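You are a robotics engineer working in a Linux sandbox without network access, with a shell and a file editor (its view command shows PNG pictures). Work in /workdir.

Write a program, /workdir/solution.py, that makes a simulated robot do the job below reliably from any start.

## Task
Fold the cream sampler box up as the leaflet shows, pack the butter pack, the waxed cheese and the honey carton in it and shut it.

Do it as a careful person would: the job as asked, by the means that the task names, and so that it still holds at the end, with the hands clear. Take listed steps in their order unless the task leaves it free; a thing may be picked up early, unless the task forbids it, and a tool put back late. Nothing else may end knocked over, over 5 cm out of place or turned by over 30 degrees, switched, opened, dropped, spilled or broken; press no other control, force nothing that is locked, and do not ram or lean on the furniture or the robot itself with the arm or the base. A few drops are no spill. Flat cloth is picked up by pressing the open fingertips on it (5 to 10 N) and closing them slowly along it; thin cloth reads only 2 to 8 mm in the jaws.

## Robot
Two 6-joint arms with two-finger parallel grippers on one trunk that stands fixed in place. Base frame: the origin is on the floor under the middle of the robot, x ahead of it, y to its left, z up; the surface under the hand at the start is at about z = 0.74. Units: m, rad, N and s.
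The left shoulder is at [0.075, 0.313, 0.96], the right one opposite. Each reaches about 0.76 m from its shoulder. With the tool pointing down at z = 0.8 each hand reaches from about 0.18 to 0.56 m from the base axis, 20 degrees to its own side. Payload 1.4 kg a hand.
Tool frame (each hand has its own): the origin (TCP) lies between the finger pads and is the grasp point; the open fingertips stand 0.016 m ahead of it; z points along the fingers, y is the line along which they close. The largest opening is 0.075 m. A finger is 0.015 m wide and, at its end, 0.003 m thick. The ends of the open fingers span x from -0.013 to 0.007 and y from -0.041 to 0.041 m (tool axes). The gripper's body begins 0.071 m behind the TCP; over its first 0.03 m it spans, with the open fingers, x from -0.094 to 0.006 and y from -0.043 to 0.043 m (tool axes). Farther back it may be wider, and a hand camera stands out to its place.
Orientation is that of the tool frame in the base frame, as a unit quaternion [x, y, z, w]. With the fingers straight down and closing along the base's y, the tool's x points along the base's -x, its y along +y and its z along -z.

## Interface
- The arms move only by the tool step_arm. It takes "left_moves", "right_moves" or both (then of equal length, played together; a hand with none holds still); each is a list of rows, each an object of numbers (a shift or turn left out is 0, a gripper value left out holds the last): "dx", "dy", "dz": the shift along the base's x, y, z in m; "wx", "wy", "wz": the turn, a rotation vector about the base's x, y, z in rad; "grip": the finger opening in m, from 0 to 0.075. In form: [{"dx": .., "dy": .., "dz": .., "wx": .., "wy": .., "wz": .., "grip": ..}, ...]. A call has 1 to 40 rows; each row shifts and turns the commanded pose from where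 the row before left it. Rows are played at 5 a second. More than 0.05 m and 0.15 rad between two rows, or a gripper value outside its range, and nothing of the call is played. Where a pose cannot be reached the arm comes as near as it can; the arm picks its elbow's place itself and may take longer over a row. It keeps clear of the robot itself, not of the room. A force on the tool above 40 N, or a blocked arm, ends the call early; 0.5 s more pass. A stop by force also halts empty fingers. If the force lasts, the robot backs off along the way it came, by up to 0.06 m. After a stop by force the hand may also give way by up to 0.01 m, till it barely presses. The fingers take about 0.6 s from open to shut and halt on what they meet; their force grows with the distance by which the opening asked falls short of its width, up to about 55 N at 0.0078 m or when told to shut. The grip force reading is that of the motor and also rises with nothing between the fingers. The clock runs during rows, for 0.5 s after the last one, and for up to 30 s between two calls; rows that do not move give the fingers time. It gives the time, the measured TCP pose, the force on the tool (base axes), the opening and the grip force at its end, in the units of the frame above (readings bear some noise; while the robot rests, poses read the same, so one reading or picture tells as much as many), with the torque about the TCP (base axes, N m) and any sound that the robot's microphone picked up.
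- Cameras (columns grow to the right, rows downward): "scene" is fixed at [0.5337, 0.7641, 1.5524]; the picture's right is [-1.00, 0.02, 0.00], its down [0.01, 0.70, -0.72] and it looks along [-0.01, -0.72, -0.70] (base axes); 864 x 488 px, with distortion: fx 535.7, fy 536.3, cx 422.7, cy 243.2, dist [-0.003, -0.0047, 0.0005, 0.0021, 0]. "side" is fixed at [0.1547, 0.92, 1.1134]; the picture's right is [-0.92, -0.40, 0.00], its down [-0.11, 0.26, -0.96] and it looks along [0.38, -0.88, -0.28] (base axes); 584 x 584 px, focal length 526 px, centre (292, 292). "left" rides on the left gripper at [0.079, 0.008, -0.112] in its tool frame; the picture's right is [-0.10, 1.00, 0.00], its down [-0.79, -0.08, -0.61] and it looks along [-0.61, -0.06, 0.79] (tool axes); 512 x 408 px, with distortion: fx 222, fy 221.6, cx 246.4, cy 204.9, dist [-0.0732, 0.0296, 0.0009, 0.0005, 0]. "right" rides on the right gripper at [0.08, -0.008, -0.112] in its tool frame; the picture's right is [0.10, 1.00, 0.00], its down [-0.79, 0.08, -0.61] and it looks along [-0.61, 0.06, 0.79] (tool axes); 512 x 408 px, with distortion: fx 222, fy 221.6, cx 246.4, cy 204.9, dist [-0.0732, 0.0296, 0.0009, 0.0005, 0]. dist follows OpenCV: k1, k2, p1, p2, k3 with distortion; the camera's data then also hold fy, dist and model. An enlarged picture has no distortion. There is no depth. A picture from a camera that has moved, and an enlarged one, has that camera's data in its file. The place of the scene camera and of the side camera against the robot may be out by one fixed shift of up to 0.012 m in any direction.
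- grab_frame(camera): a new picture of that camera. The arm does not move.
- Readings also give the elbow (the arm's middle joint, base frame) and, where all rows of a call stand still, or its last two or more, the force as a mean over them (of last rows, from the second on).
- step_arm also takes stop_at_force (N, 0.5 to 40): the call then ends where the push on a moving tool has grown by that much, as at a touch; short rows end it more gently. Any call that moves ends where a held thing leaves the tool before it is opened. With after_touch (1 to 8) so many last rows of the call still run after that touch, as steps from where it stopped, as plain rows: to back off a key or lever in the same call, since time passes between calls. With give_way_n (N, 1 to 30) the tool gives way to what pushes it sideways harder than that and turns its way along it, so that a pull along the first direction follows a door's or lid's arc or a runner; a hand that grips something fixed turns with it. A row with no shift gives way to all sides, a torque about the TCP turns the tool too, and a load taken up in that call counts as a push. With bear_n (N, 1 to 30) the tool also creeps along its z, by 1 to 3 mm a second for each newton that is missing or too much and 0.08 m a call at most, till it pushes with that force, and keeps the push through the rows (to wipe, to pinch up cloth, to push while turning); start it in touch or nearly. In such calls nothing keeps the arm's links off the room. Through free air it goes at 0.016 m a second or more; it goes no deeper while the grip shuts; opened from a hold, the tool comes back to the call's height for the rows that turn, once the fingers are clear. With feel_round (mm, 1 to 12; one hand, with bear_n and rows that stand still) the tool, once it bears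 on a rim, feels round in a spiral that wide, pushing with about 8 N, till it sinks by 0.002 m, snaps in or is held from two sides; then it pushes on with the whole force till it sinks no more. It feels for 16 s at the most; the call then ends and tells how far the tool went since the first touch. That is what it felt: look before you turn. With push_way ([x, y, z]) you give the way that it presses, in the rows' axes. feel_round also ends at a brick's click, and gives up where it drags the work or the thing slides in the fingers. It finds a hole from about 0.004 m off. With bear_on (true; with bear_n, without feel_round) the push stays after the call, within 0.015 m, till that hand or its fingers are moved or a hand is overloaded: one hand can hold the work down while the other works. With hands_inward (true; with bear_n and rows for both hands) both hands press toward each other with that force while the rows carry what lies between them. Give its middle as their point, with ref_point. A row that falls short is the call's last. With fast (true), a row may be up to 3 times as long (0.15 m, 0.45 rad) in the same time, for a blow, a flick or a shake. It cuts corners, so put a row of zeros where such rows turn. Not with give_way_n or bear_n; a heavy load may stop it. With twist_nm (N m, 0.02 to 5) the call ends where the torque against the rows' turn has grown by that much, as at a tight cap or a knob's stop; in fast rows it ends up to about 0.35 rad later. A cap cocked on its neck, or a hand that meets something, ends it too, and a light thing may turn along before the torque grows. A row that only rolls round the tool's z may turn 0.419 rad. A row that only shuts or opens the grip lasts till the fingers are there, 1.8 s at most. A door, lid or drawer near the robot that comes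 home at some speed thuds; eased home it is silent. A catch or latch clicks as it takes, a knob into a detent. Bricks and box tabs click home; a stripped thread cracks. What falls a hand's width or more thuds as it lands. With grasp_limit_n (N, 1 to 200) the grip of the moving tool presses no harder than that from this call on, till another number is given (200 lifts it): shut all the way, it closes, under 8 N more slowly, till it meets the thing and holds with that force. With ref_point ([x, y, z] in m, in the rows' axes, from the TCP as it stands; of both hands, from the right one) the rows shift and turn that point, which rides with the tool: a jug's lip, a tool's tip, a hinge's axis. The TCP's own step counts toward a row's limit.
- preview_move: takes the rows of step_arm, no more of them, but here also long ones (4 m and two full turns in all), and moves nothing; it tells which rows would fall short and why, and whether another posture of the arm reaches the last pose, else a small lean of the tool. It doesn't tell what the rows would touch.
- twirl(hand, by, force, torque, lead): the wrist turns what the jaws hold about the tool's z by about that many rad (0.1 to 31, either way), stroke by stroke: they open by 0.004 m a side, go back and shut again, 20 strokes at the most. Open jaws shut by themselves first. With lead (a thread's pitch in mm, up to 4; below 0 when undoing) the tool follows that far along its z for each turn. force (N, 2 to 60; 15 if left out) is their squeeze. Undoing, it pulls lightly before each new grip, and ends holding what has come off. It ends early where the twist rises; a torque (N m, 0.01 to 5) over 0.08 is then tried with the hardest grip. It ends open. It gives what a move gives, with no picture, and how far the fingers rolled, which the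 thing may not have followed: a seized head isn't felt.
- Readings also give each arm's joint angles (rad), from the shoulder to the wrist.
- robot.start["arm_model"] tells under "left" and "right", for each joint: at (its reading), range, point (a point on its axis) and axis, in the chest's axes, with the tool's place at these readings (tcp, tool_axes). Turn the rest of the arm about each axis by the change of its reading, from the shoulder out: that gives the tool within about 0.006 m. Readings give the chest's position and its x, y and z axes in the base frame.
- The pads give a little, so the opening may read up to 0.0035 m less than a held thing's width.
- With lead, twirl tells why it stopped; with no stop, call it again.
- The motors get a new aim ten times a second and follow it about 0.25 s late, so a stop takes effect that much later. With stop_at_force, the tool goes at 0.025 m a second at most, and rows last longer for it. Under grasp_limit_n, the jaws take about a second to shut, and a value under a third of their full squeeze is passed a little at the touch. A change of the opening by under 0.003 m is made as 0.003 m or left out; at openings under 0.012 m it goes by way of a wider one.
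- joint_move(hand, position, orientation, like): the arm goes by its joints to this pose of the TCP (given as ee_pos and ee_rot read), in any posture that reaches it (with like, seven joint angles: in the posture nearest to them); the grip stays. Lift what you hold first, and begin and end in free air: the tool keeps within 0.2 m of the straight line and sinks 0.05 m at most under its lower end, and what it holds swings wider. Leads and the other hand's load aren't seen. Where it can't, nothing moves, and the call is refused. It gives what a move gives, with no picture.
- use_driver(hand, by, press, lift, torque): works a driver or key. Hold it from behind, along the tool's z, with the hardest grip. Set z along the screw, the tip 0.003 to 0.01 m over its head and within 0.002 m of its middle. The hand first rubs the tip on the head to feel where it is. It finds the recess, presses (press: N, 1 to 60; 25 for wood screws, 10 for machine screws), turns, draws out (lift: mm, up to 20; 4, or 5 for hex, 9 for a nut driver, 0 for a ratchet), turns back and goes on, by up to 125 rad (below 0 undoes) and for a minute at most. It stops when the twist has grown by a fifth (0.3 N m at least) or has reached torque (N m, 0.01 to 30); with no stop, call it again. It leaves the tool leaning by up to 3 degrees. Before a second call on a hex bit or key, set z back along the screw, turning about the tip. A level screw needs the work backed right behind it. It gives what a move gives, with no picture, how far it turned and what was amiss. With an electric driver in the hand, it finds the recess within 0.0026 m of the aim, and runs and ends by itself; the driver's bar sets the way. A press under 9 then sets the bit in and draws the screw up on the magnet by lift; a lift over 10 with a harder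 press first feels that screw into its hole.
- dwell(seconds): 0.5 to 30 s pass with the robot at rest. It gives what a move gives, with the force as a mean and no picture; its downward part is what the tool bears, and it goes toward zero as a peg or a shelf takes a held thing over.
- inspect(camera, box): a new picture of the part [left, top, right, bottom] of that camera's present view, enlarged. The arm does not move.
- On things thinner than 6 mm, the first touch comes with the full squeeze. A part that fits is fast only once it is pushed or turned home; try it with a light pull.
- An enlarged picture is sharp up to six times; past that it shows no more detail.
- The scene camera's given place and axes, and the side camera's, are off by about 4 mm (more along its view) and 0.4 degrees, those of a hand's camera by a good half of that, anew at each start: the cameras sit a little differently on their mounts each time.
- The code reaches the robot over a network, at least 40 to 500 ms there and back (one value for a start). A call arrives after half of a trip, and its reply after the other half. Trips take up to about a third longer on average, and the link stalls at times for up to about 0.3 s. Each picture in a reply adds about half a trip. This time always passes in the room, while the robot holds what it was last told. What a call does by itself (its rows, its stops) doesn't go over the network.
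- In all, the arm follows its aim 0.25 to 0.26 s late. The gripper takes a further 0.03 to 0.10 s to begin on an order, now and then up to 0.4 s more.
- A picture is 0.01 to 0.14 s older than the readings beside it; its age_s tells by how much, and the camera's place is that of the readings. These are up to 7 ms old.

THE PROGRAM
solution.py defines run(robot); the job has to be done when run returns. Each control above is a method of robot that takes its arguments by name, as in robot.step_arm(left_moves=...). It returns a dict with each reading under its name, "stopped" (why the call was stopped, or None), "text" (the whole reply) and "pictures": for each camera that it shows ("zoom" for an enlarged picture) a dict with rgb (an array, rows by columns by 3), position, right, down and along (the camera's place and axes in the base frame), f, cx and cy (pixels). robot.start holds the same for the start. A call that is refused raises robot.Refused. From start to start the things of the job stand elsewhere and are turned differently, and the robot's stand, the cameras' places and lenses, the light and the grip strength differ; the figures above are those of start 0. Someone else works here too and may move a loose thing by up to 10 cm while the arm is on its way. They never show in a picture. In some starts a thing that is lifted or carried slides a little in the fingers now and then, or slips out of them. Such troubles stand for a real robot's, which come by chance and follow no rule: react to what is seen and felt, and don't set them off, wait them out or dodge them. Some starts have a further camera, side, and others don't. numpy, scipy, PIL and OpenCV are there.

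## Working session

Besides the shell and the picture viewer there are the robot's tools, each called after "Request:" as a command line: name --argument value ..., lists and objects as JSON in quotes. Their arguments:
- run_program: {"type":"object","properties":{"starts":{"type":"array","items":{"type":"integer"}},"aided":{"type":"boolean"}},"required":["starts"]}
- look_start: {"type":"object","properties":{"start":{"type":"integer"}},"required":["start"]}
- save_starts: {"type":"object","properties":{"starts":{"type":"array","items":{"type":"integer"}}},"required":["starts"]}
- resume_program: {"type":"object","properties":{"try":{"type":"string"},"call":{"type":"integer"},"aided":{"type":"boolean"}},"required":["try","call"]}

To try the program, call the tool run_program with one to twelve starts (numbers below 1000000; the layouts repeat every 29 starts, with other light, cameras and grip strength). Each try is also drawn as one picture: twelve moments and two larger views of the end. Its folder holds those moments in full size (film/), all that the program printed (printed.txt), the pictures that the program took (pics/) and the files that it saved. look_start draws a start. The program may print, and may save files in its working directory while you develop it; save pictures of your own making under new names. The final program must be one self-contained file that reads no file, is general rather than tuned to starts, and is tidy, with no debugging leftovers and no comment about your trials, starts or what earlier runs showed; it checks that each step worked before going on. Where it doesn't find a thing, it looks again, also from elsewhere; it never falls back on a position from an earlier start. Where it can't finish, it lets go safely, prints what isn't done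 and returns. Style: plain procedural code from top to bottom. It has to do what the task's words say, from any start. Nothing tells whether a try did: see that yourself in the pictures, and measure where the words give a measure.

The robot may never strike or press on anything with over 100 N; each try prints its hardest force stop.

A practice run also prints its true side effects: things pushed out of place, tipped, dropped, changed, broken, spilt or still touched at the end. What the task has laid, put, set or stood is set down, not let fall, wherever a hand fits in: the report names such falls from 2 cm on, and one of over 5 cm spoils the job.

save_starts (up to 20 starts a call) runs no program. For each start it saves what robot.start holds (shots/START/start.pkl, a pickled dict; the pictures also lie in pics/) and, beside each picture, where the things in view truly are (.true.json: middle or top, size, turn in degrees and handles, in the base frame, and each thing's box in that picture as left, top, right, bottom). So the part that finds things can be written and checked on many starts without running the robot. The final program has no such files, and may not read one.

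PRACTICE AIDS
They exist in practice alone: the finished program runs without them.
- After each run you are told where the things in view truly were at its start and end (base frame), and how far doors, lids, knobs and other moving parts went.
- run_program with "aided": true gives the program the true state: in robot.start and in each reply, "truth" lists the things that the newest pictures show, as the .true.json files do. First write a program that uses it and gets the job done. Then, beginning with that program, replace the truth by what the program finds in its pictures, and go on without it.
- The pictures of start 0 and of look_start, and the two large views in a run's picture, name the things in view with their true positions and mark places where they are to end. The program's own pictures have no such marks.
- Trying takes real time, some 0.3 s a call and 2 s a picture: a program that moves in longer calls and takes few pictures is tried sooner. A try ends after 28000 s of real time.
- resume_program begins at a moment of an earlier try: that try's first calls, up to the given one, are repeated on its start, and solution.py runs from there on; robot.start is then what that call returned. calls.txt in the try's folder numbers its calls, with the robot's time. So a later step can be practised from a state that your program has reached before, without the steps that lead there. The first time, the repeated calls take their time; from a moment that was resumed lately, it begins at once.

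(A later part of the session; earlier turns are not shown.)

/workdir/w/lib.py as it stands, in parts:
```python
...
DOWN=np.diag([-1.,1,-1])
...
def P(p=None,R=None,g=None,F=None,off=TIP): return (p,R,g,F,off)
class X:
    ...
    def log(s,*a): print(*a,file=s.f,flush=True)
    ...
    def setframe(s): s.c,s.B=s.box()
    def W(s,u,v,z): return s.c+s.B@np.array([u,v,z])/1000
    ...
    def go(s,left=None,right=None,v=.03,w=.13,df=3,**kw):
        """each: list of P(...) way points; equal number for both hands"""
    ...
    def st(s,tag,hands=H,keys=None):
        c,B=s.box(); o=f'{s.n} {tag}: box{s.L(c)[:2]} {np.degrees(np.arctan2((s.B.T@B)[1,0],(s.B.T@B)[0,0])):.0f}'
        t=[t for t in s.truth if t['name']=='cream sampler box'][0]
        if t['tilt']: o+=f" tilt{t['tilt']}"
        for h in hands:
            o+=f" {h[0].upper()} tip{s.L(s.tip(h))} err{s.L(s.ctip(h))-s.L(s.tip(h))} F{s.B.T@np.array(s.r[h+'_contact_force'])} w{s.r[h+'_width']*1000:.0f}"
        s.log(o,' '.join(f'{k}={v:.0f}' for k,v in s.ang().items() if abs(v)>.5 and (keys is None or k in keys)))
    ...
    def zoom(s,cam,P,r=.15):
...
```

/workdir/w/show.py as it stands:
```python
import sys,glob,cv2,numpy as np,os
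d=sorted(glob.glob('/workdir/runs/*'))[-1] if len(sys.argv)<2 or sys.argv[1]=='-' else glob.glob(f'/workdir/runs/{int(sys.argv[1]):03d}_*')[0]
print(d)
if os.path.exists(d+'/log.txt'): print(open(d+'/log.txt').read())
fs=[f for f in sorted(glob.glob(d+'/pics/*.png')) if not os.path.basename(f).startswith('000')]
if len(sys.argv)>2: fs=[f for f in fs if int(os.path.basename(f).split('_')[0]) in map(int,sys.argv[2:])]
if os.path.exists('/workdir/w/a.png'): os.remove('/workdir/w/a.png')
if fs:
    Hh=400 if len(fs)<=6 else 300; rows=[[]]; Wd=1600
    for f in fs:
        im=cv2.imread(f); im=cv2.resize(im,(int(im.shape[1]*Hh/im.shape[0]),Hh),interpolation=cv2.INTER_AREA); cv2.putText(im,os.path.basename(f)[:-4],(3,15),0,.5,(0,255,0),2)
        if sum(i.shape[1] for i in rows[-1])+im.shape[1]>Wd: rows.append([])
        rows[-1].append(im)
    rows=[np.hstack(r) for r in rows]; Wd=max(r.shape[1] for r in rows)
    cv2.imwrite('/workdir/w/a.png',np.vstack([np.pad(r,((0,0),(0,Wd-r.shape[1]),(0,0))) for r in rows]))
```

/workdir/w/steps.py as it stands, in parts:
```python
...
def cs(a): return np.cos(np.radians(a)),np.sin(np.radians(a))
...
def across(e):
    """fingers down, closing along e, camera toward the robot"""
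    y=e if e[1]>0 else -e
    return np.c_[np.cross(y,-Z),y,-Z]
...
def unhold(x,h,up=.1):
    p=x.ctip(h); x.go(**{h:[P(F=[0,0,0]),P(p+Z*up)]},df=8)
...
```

Request:
resume_program --try "024_start0" --call 65 --aided true

```text
start 0: the program ran to its end; ended at 197 s after 20 calls; force stops 0; side effects: sampler is still touched; sampler right back ear is still touched; picture: runs/025_start0/film.png
truly, at the start (base frame, m): cream sampler box middle [0.39, 0.058, 0.741], turned -91.0 degrees; butter pack middle [0.53, 0.231, 0.756], turned 123.0 degrees; cream sampler box inside top [0.392, 0.058, 0.743], turned -91.0 degrees; waxed cheese middle [0.478, 0.353, 0.756], turned -108.0 degrees; honey carton middle [0.494, -0.32, 0.756], turned 81.0 degrees; cream sampler box right front ear middle [0.295, -0.067, 0.741], turned to -0.0 degrees (shut 90.0, open 0.0); cream sampler box right side middle [0.387, -0.069, 0.741], turned to 0.0 degrees (shut 90.0, open 0.0); cream sampler box front wall middle [0.298, 0.06, 0.741], turned to -0.0 degrees (shut 90.0, open 0.0); cream sampler box wall top middle [0.269, 0.061, 0.741], turned to -0.0 degrees (shut 90.0, open 0.0); cream sampler box right back ear middle [0.479, -0.07, 0.741], turned to 0.0 degrees (shut 90.0, open 0.0); cream sampler box inner wall middle [0.241, 0.061, 0.741], turned to -0.0 degrees (shut 90.0, open 0.0); cream sampler box back wall middle [0.482, 0.056, 0.741], turned to -0.0 degrees (shut 90.0, open 0.0); cream sampler box right lid wing middle [0.57, -0.061, 0.741], turned to 0.0 degrees (shut 90.0, open 0.0); cream sampler box left front ear middle [0.3, 0.187, 0.741], turned to -0.0 degrees (shut 90.0, open 0.0); cream sampler box left side middle [0.393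, 0.185, 0.741], turned to 0.0 degrees (shut 90.0, open 0.0); cream sampler box lid middle [0.569, 0.055, 0.741], turned to -0.0 degrees (shut 90.0, open 0.0)
truly, at the end (base frame, m): cream sampler box middle [0.394, -0.079, 0.741], turned -1.0 degrees; butter pack middle [0.356, 0.387, 0.756], turned 95.0 degrees; cream sampler box inside top [0.394, -0.077, 0.743], turned -1.0 degrees; waxed cheese middle [0.475, 0.369, 0.756], turned -124.0 degrees; honey carton middle [0.494, -0.32, 0.756], turned 81.0 degrees; cream sampler box inner wall middle [0.392, -0.16, 0.805], turned to 30.6 degrees (shut 90.0, open 0.0); cream sampler box back wall middle [0.396, 0.013, 0.741], turned to 0.2 degrees (shut 90.0, open 0.0); cream sampler box left back ear middle [0.314, -0.005, 0.773], turned to 71.8 degrees (shut 90.0, open 0.0); cream sampler box wall top middle [0.392, -0.177, 0.784], turned to 52.9 degrees (shut 90.0, open 0.0); cream sampler box left side middle [0.286, -0.076, 0.766], turned to 74.9 degrees (shut 90.0, open 0.0); cream sampler box front wall middle [0.392, -0.162, 0.761], turned to 49.9 degrees (shut 90.0, open 0.0); cream sampler box right back ear middle [0.477, -0.001, 0.769], turned to 55.1 degrees (shut 90.0, open 0.0); cream sampler box left front ear middle [0.313, -0.144, 0.774], turned to 83.5 degrees (shut 90.0, open 0.0); cream sampler box right side middle [0.498, -0.081, 0.767], turned to 84.0 degrees (shut 90.0, open 0.0); cream sampler box right front ear middle [0.468, -0.148, 0.77], turned to 82.2 degrees (shut 90.0, open 0.0); cream sampler box lid middle [0.398, 0.1, 0.742], turned to -0.1 degrees (shut 90.0, open 0.0)
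truly, parts that move: cream sampler box right front ear turns from 90 (shut) to 0 (open) degrees: -0 at the start, -0 to 108.6 on the way, 82.2 at the end; cream sampler box right side turns from 90 (shut) to 0 (open) degrees: 0 at the start, 0 to 90.2 on the way, 84 at the end; cream sampler box front wall turns from 90 (shut) to 0 (open) degrees: -0 at the start, -0 to 91.7 on the way, 49.9 at the end; cream sampler box wall top turns from 90 (shut) to 0 (open) degrees: -0 at the start, -0 to 97.7 on the way, 52.9 at the end; cream sampler box right back ear turns from 90 (shut) to 0 (open) degrees: 0 at the start, 0 to 62.3 on the way, 55.1 at the end; cream sampler box inner wall turns from 90 (shut) to 0 (open) degrees: -0 at the start, -0 to 62.6 on the way, 30.6 at the end; cream sampler box back wall turns from 90 (shut) to 0 (open) degrees: -0 at the start, -0.3 to 0.2 on the way, 0.2 at the end; cream sampler box right lid wing turns from 90 (shut) to 0 (open) degrees: 0 at the start, 0 to 0.1 on the way, 0.1 at the end
```

```bash
cd /workdir; python3 w/show.py
```

```text
/workdir/runs/025_start0
67 pinched: box[0. 0.] 0 R tip[-137.6    1.1   20.1] err[-1.7 -1.1  1.2] F[1.7 1.2 0.4] w2 iw=5 wt=36 fw=3 Ls=75 Rfe=79 Lfe=83 Rs=78
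68 up: box[0. 0.] 0 R tip[-124.9    0.1   41.8] err[ 0.8 -0.1 11.6] F[ 0.1 -2.3 -5.1] w2 iw=5 wt=40 fw=20 Ls=75 Rfe=79 Lfe=83 Rs=77
69 up: box[0. 0.] 0 R tip[-100.1   -0.5   66.4] err[5.1 0.5 9. ] F[-2.6  1.9 -4.9] w2 iw=4 wt=34 fw=48 Lfe=83 Rfe=79 Ls=75 Rs=77
70 up: box[0. 0.] 0 R tip[-68.6  -0.2  77.2] err[9.9 0.2 4.2] F[-4.4  2.9 -2.4] w2 iw=2 wt=32 fw=74 Lfe=84 Rfe=85 Ls=74 Rs=77
72 rest: box[0. 0.] 0 R tip[-114.5    2.1  112.1] err[ 0.9 -2.1  3.9] F[ 1.   0.8 -1.4] w30 iw=3 wt=32 Ls=74 fw=35 Lfe=84 Rs=78 Rfe=79
74 roll: box[0. 0.] 0 R tip[-39.5   1.8  83.4] err[-2.3 -1.8  2.9] F[-2.1  1.6  1.1] w0 iw=8 wt=53 fw=79 Ls=74 Lfe=88 Rfe=86 Rs=78
76 roll: box[0. 0.] 0 R tip[-21.2   1.3  64. ] err[-5.3 -1.3 -4.5] F[-0.4  0.3  7. ] w0 iw=15 wt=64 fw=89 Lfe=109 Ls=80 Rfe=104 Rs=82
78 open: box[0. 0.] 0 R tip[-48.8   0.   58.2] err[-7.7 -0.   1.3] F[ 2.3 -1.4  5.3] w60 iw=17 wt=66 fw=92 Lfe=113 Rfe=109 Ls=84 Rs=84
79 down: box[0. 0.] 0 R tip[-44.4   0.3  46.9] err[-16.1  -0.3 -14.4] F[1.4 0.8 7.2] w46 iw=18 wt=80 fw=90 Lfe=110 Rfe=105 Ls=90 Rs=89
81 down: box[0. 0.] 0 R tip[-58.7   0.   34.8] err[-10.8  -0.  -16.3] F[2.4 0.1 6.4] w17 wt=98 fw=90 iw=56 Lfe=91 Rfe=91 Ls=90 Rs=90
83 shut: box[0. 0.] 0 R tip[-58.    1.1  34.6] err[ -4.5  -1.1 -17.1] F[-2.3  3.1  7.1] w14 wt=97 fw=89 iw=63 Lfe=90 Rfe=90 Ls=90 Rs=90
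nger_force: 52.5
right_joint angles: [0.394, 0.691, 0.0, 1.674, 0.761, 1.538, 0.414]
right_elbow: [0.2341, -0.228, 1.1641]
right joints allow a turn about the tool's z of: [1.571, -2.618]
chest position: [-0.0004, 0.0001, 0.9601]
chest axes: [[1.0, 0.0, 0.0004], [0.0, 1.0, 0.0], [-0.0004, 0.0, 1.0]]
84 rest: box[0. 0.] 0 R tip[-66.8   2.7 120.1] err[ 0.3 -2.7  1.4] F[-0.5  1.8 -2.5] w30 iw=31 wt=53 Ls=75 fw=50 Lfe=84 Rs=84 Rfe=82
```

View /workdir/w/a.png

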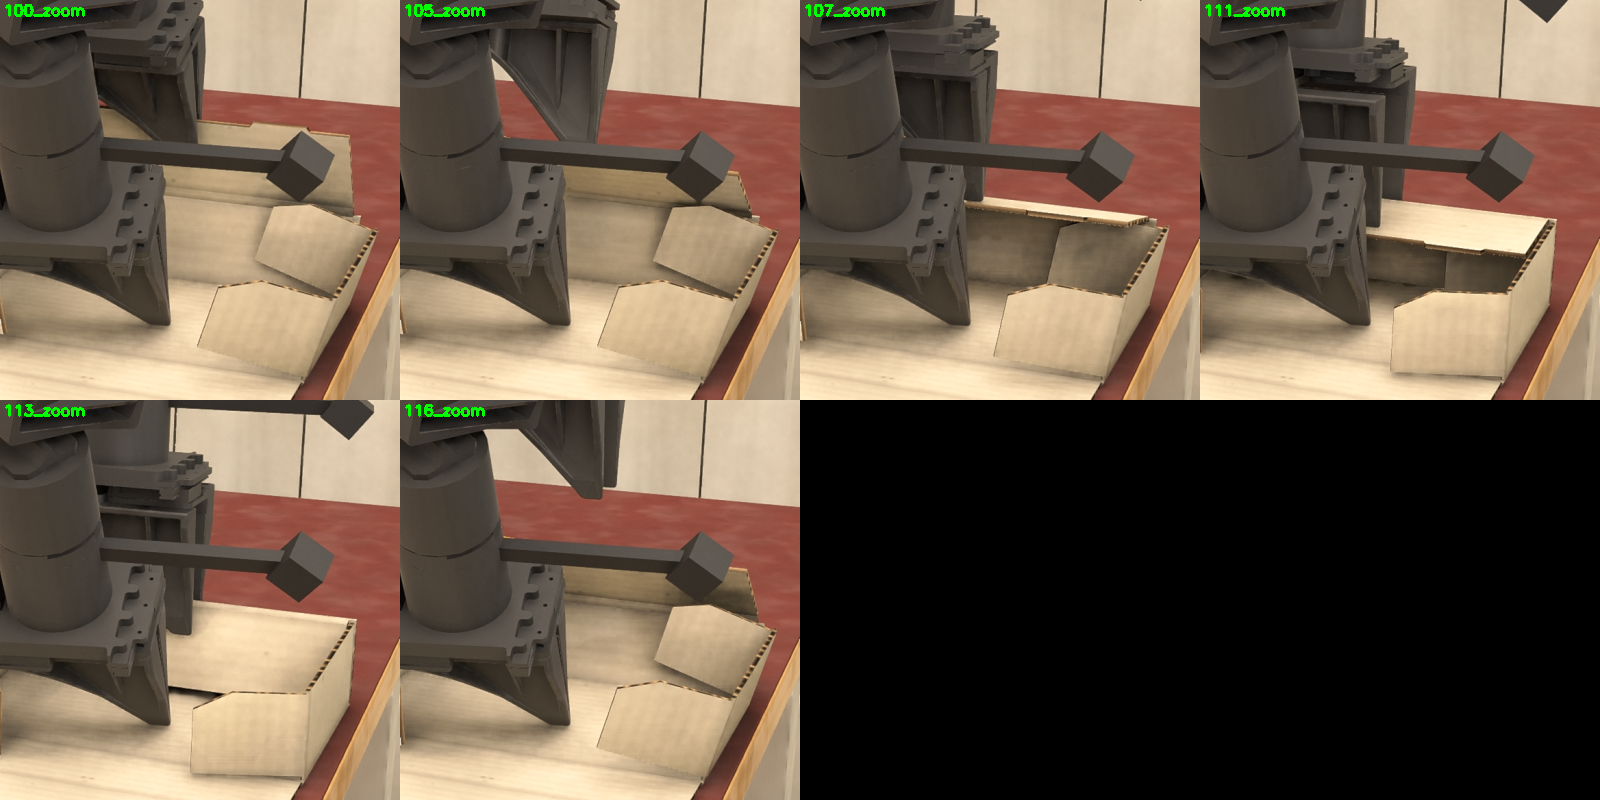

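```bash
cd /workdir
cat >> w/steps.py <<'E'
def lock(x):
    h='right'; e=x.B@[-1,0,0]; o=x.W(-66.5,0,1.5); R0=across(e); key=['fw','wt','iw','Ls','Rs','Lfe','Rfe']
    def at(th,r=.037): c,s=cs(th); return o+Z*(.053-r*s)-e*(.007+r*c)
    for A in (((0,.058,8),(12,.054,11),(25,.050,13)),((35,.044,13),(45,.038,13),(55,.032,12)),((65,.025,10),(75,.018,8))):
        r=x.go(right=[P(at(th)+e*gg/2,g=gg,F=-Z*T) for th,gg,T in A]+[P()],v=.005); x.st('down',[h],key)
    r=x.go(right=[P(o+Z*.016-e*.004,g=0,F=-Z*5),P(),P(),P()]); x.st('shut',[h],key); x.log(r['text'][-200:]); x.zoom('side',o+Z*.04,.12)
    x.go(right=[P(g=.03,F=[0,0,0]),P(),P(),P(o+Z*.12)]); x.st('rest',[h],key); x.zoom('side',o+Z*.04,.12)
E
cat > solution.py <<'E'
import sys; sys.path.insert(0,'/workdir/w')
from steps import *
def run(robot):
    x=X(robot,(25,78)); x.setframe()
    lock(x)
    x.go(right=P(x.W(-200,0,150))); unhold(x,'left'); x.go(left=P(x.W(250,0,150),DOWN)); x.st('end',[]); x.zoom('side',x.W(0,0,30),.12); x.zoom('scene',x.W(0,0,30),.2)
E
```

```text
(no output)
```

Request:
resume_program --try "025_start0" --call 78 --aided true

```text
start 0: the program ran to its end; ended at 204 s after 12 calls; force stops 0; side effects: none; picture: runs/026_start0/film.png
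truly, at the start (base frame, m): cream sampler box middle [0.39, 0.058, 0.741], turned -91.0 degrees; butter pack middle [0.53, 0.231, 0.756], turned 123.0 degrees; cream sampler box inside top [0.392, 0.058, 0.743], turned -91.0 degrees; waxed cheese middle [0.478, 0.353, 0.756], turned -108.0 degrees; honey carton middle [0.494, -0.32, 0.756], turned 81.0 degrees; cream sampler box right front ear middle [0.295, -0.067, 0.741], turned to -0.0 degrees (shut 90.0, open 0.0); cream sampler box right side middle [0.387, -0.069, 0.741], turned to 0.0 degrees (shut 90.0, open 0.0); cream sampler box front wall middle [0.298, 0.06, 0.741], turned to -0.0 degrees (shut 90.0, open 0.0); cream sampler box wall top middle [0.269, 0.061, 0.741], turned to -0.0 degrees (shut 90.0, open 0.0); cream sampler box right back ear middle [0.479, -0.07, 0.741], turned to 0.0 degrees (shut 90.0, open 0.0); cream sampler box inner wall middle [0.241, 0.061, 0.741], turned to -0.0 degrees (shut 90.0, open 0.0); cream sampler box back wall middle [0.482, 0.056, 0.741], turned to -0.0 degrees (shut 90.0, open 0.0); cream sampler box right lid wing middle [0.57, -0.061, 0.741], turned to 0.0 degrees (shut 90.0, open 0.0); cream sampler box left front ear middle [0.3, 0.187, 0.741], turned to -0.0 degrees (shut 90.0, open 0.0); cream sampler box left side middle [0.393, 0.185, 0.741], turned to 0.0 degrees (shut 90.0, open 0.0); cream sampler box lid middle [0.569, 0.055, 0.741], turned to -0.0 degrees (shut 90.0, open 0.0)
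truly, at the end (base frame, m): cream sampler box middle [0.394, -0.079, 0.741], turned -1.0 degrees; butter pack middle [0.356, 0.387, 0.756], turned 95.0 degrees; cream sampler box inside top [0.394, -0.077, 0.743], turned -1.0 degrees; waxed cheese middle [0.475, 0.369, 0.756], turned -124.0 degrees; honey carton middle [0.494, -0.32, 0.756], turned 81.0 degrees; cream sampler box wall top middle [0.392, -0.177, 0.784], turned to 47.9 degrees (shut 90.0, open 0.0); cream sampler box lid flap middle [0.4, 0.183, 0.741], turned to 0.0 degrees (shut 90.0, open 0.0); cream sampler box inner wall middle [0.393, -0.154, 0.797], turned to 59.4 degrees (shut 90.0, open 0.0); cream sampler box lid middle [0.398, 0.101, 0.742], turned to -0.1 degrees (shut 90.0, open 0.0); cream sampler box front wall middle [0.393, -0.162, 0.761], turned to 50.3 degrees (shut 90.0, open 0.0); cream sampler box left front ear middle [0.314, -0.143, 0.773], turned to 84.2 degrees (shut 90.0, open 0.0); cream sampler box right front ear middle [0.471, -0.147, 0.772], turned to 82.3 degrees (shut 90.0, open 0.0); cream sampler box left lid wing middle [0.282, 0.106, 0.742], turned to 0.1 degrees (shut 90.0, open 0.0); cream sampler box right lid wing middle [0.514, 0.101, 0.742], turned to 0.1 degrees (shut 90.0, open 0.0); cream sampler box back wall middle [0.396, 0.014, 0.742], turned to 0.0 degrees (shut 90.0, open 0.0); cream sampler box right back ear middle [0.478, -0.004, 0.772], turned to 62.0 degrees (shut 90.0, open 0.0)
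truly, parts that move: cream sampler box right front ear turns from 90 (shut) to 0 (open) degrees: -0 at the start, -0 to 108.6 on the way, 82.3 at the end; cream sampler box right side turns from 90 (shut) to 0 (open) degrees: 0 at the start, 0 to 90.1 on the way, 78.2 at the end; cream sampler box front wall turns from 90 (shut) to 0 (open) degrees: -0 at the start, -0 to 91.7 on the way, 50.3 at the end; cream sampler box wall top turns from 90 (shut) to 0 (open) degrees: -0 at the start, -0 to 97.3 on the way, 47.9 at the end; cream sampler box right back ear turns from 90 (shut) to 0 (open) degrees: 0 at the start, 0 to 62 on the way, 62 at the end; cream sampler box inner wall turns from 90 (shut) to 0 (open) degrees: -0 at the start, -0 to 109.8 on the way, 59.4 at the end; cream sampler box back wall turns from 90 (shut) to 0 (open) degrees: -0 at the start, -0 to 0.1 on the way, 0 at the end; cream sampler box right lid wing turns from 90 (shut) to 0 (open) degrees: 0 at the start, 0 to 0.1 on the way, 0.1 at the end
```

```bash
cd /workdir; python3 w/show.py
```

```text
/workdir/runs/026_start0
79 down: box[0. 0.] 0 R tip[-44.5   0.9  41.5] err[-6.5 -0.9 -2.6] F[ 0.8  0.3 11.7] w50 wt=67 iw=38 fw=91 Lfe=110 Rfe=106 Ls=91 Rs=89
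80 down: box[0. 0.] 0 R tip[-50.7   1.9  10.3] err[-3.6 -1.9 13.9] F[-0.1  3.7  4.4] w32 iw=54 fw=90 wt=97 Lfe=91 Rfe=90 Ls=90 Rs=90
81 down: box[0. 0.] 0 R tip[-55.7   2.2  11. ] err[-3.2 -2.2  7.8] F[ 0.5 -1.7  3.7] w20 iw=83 fw=89 wt=83 Lfe=90 Rfe=90 Ls=89 Rs=89
82 shut: box[0. 0.] 0 R tip[-61.1   1.9  11.3] err[-1.4 -1.9  6.2] F[ 2.5 -3.2  1.7] w8 fw=90 iw=110 wt=70 Lfe=90 Rfe=90 Ls=88 Rs=88
0.2229, 1.1539]
right joints allow a turn about the tool's z of: [1.571, -2.618]
chest position: [-0.0003, 0.0002, 0.9601]
chest axes: [[1.0, 0.0, 0.0002], [0.0, 1.0, -0.0001], [-0.0002, 0.0001, 1.0]]
84 rest: box[0. 0.] 0 R tip[-65.1   1.7 116.5] err[-1.4 -1.7  5. ] F[-0.8  2.3 -1.6] w30 wt=70 iw=109 fw=90 Ls=88 Lfe=90 Rs=88 Rfe=90
88 end: box[0. 0.] 0 wt=48 iw=59 fw=50 Lfe=84 Rfe=82 Rbe=62
```

View /workdir/w/a.png

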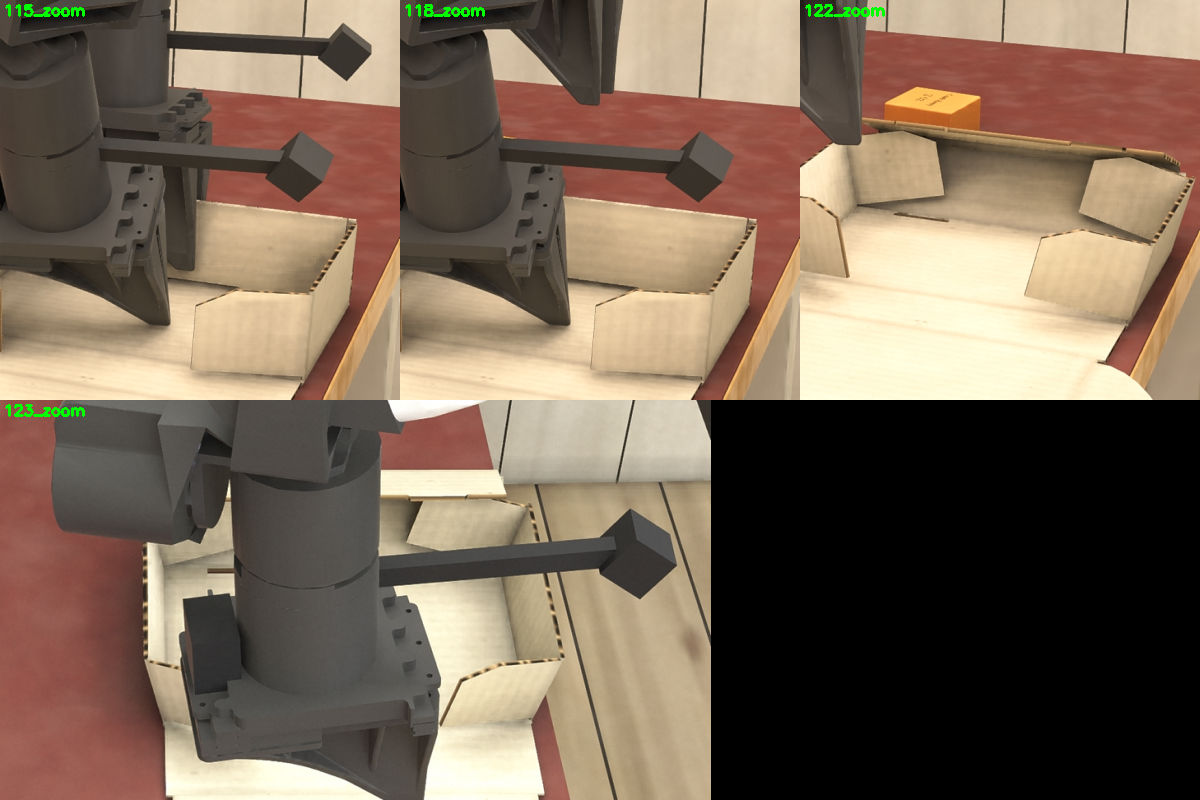

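```bash
cd /workdir; ls; ls w
```

```text
pics
runs
shots
solution.py
start0
w
__pycache__
a.png
fitk.py
geo.py
kin.py
lib.py
rect.py
s0.png
s1.png
show.py
steps.py
top.py
```

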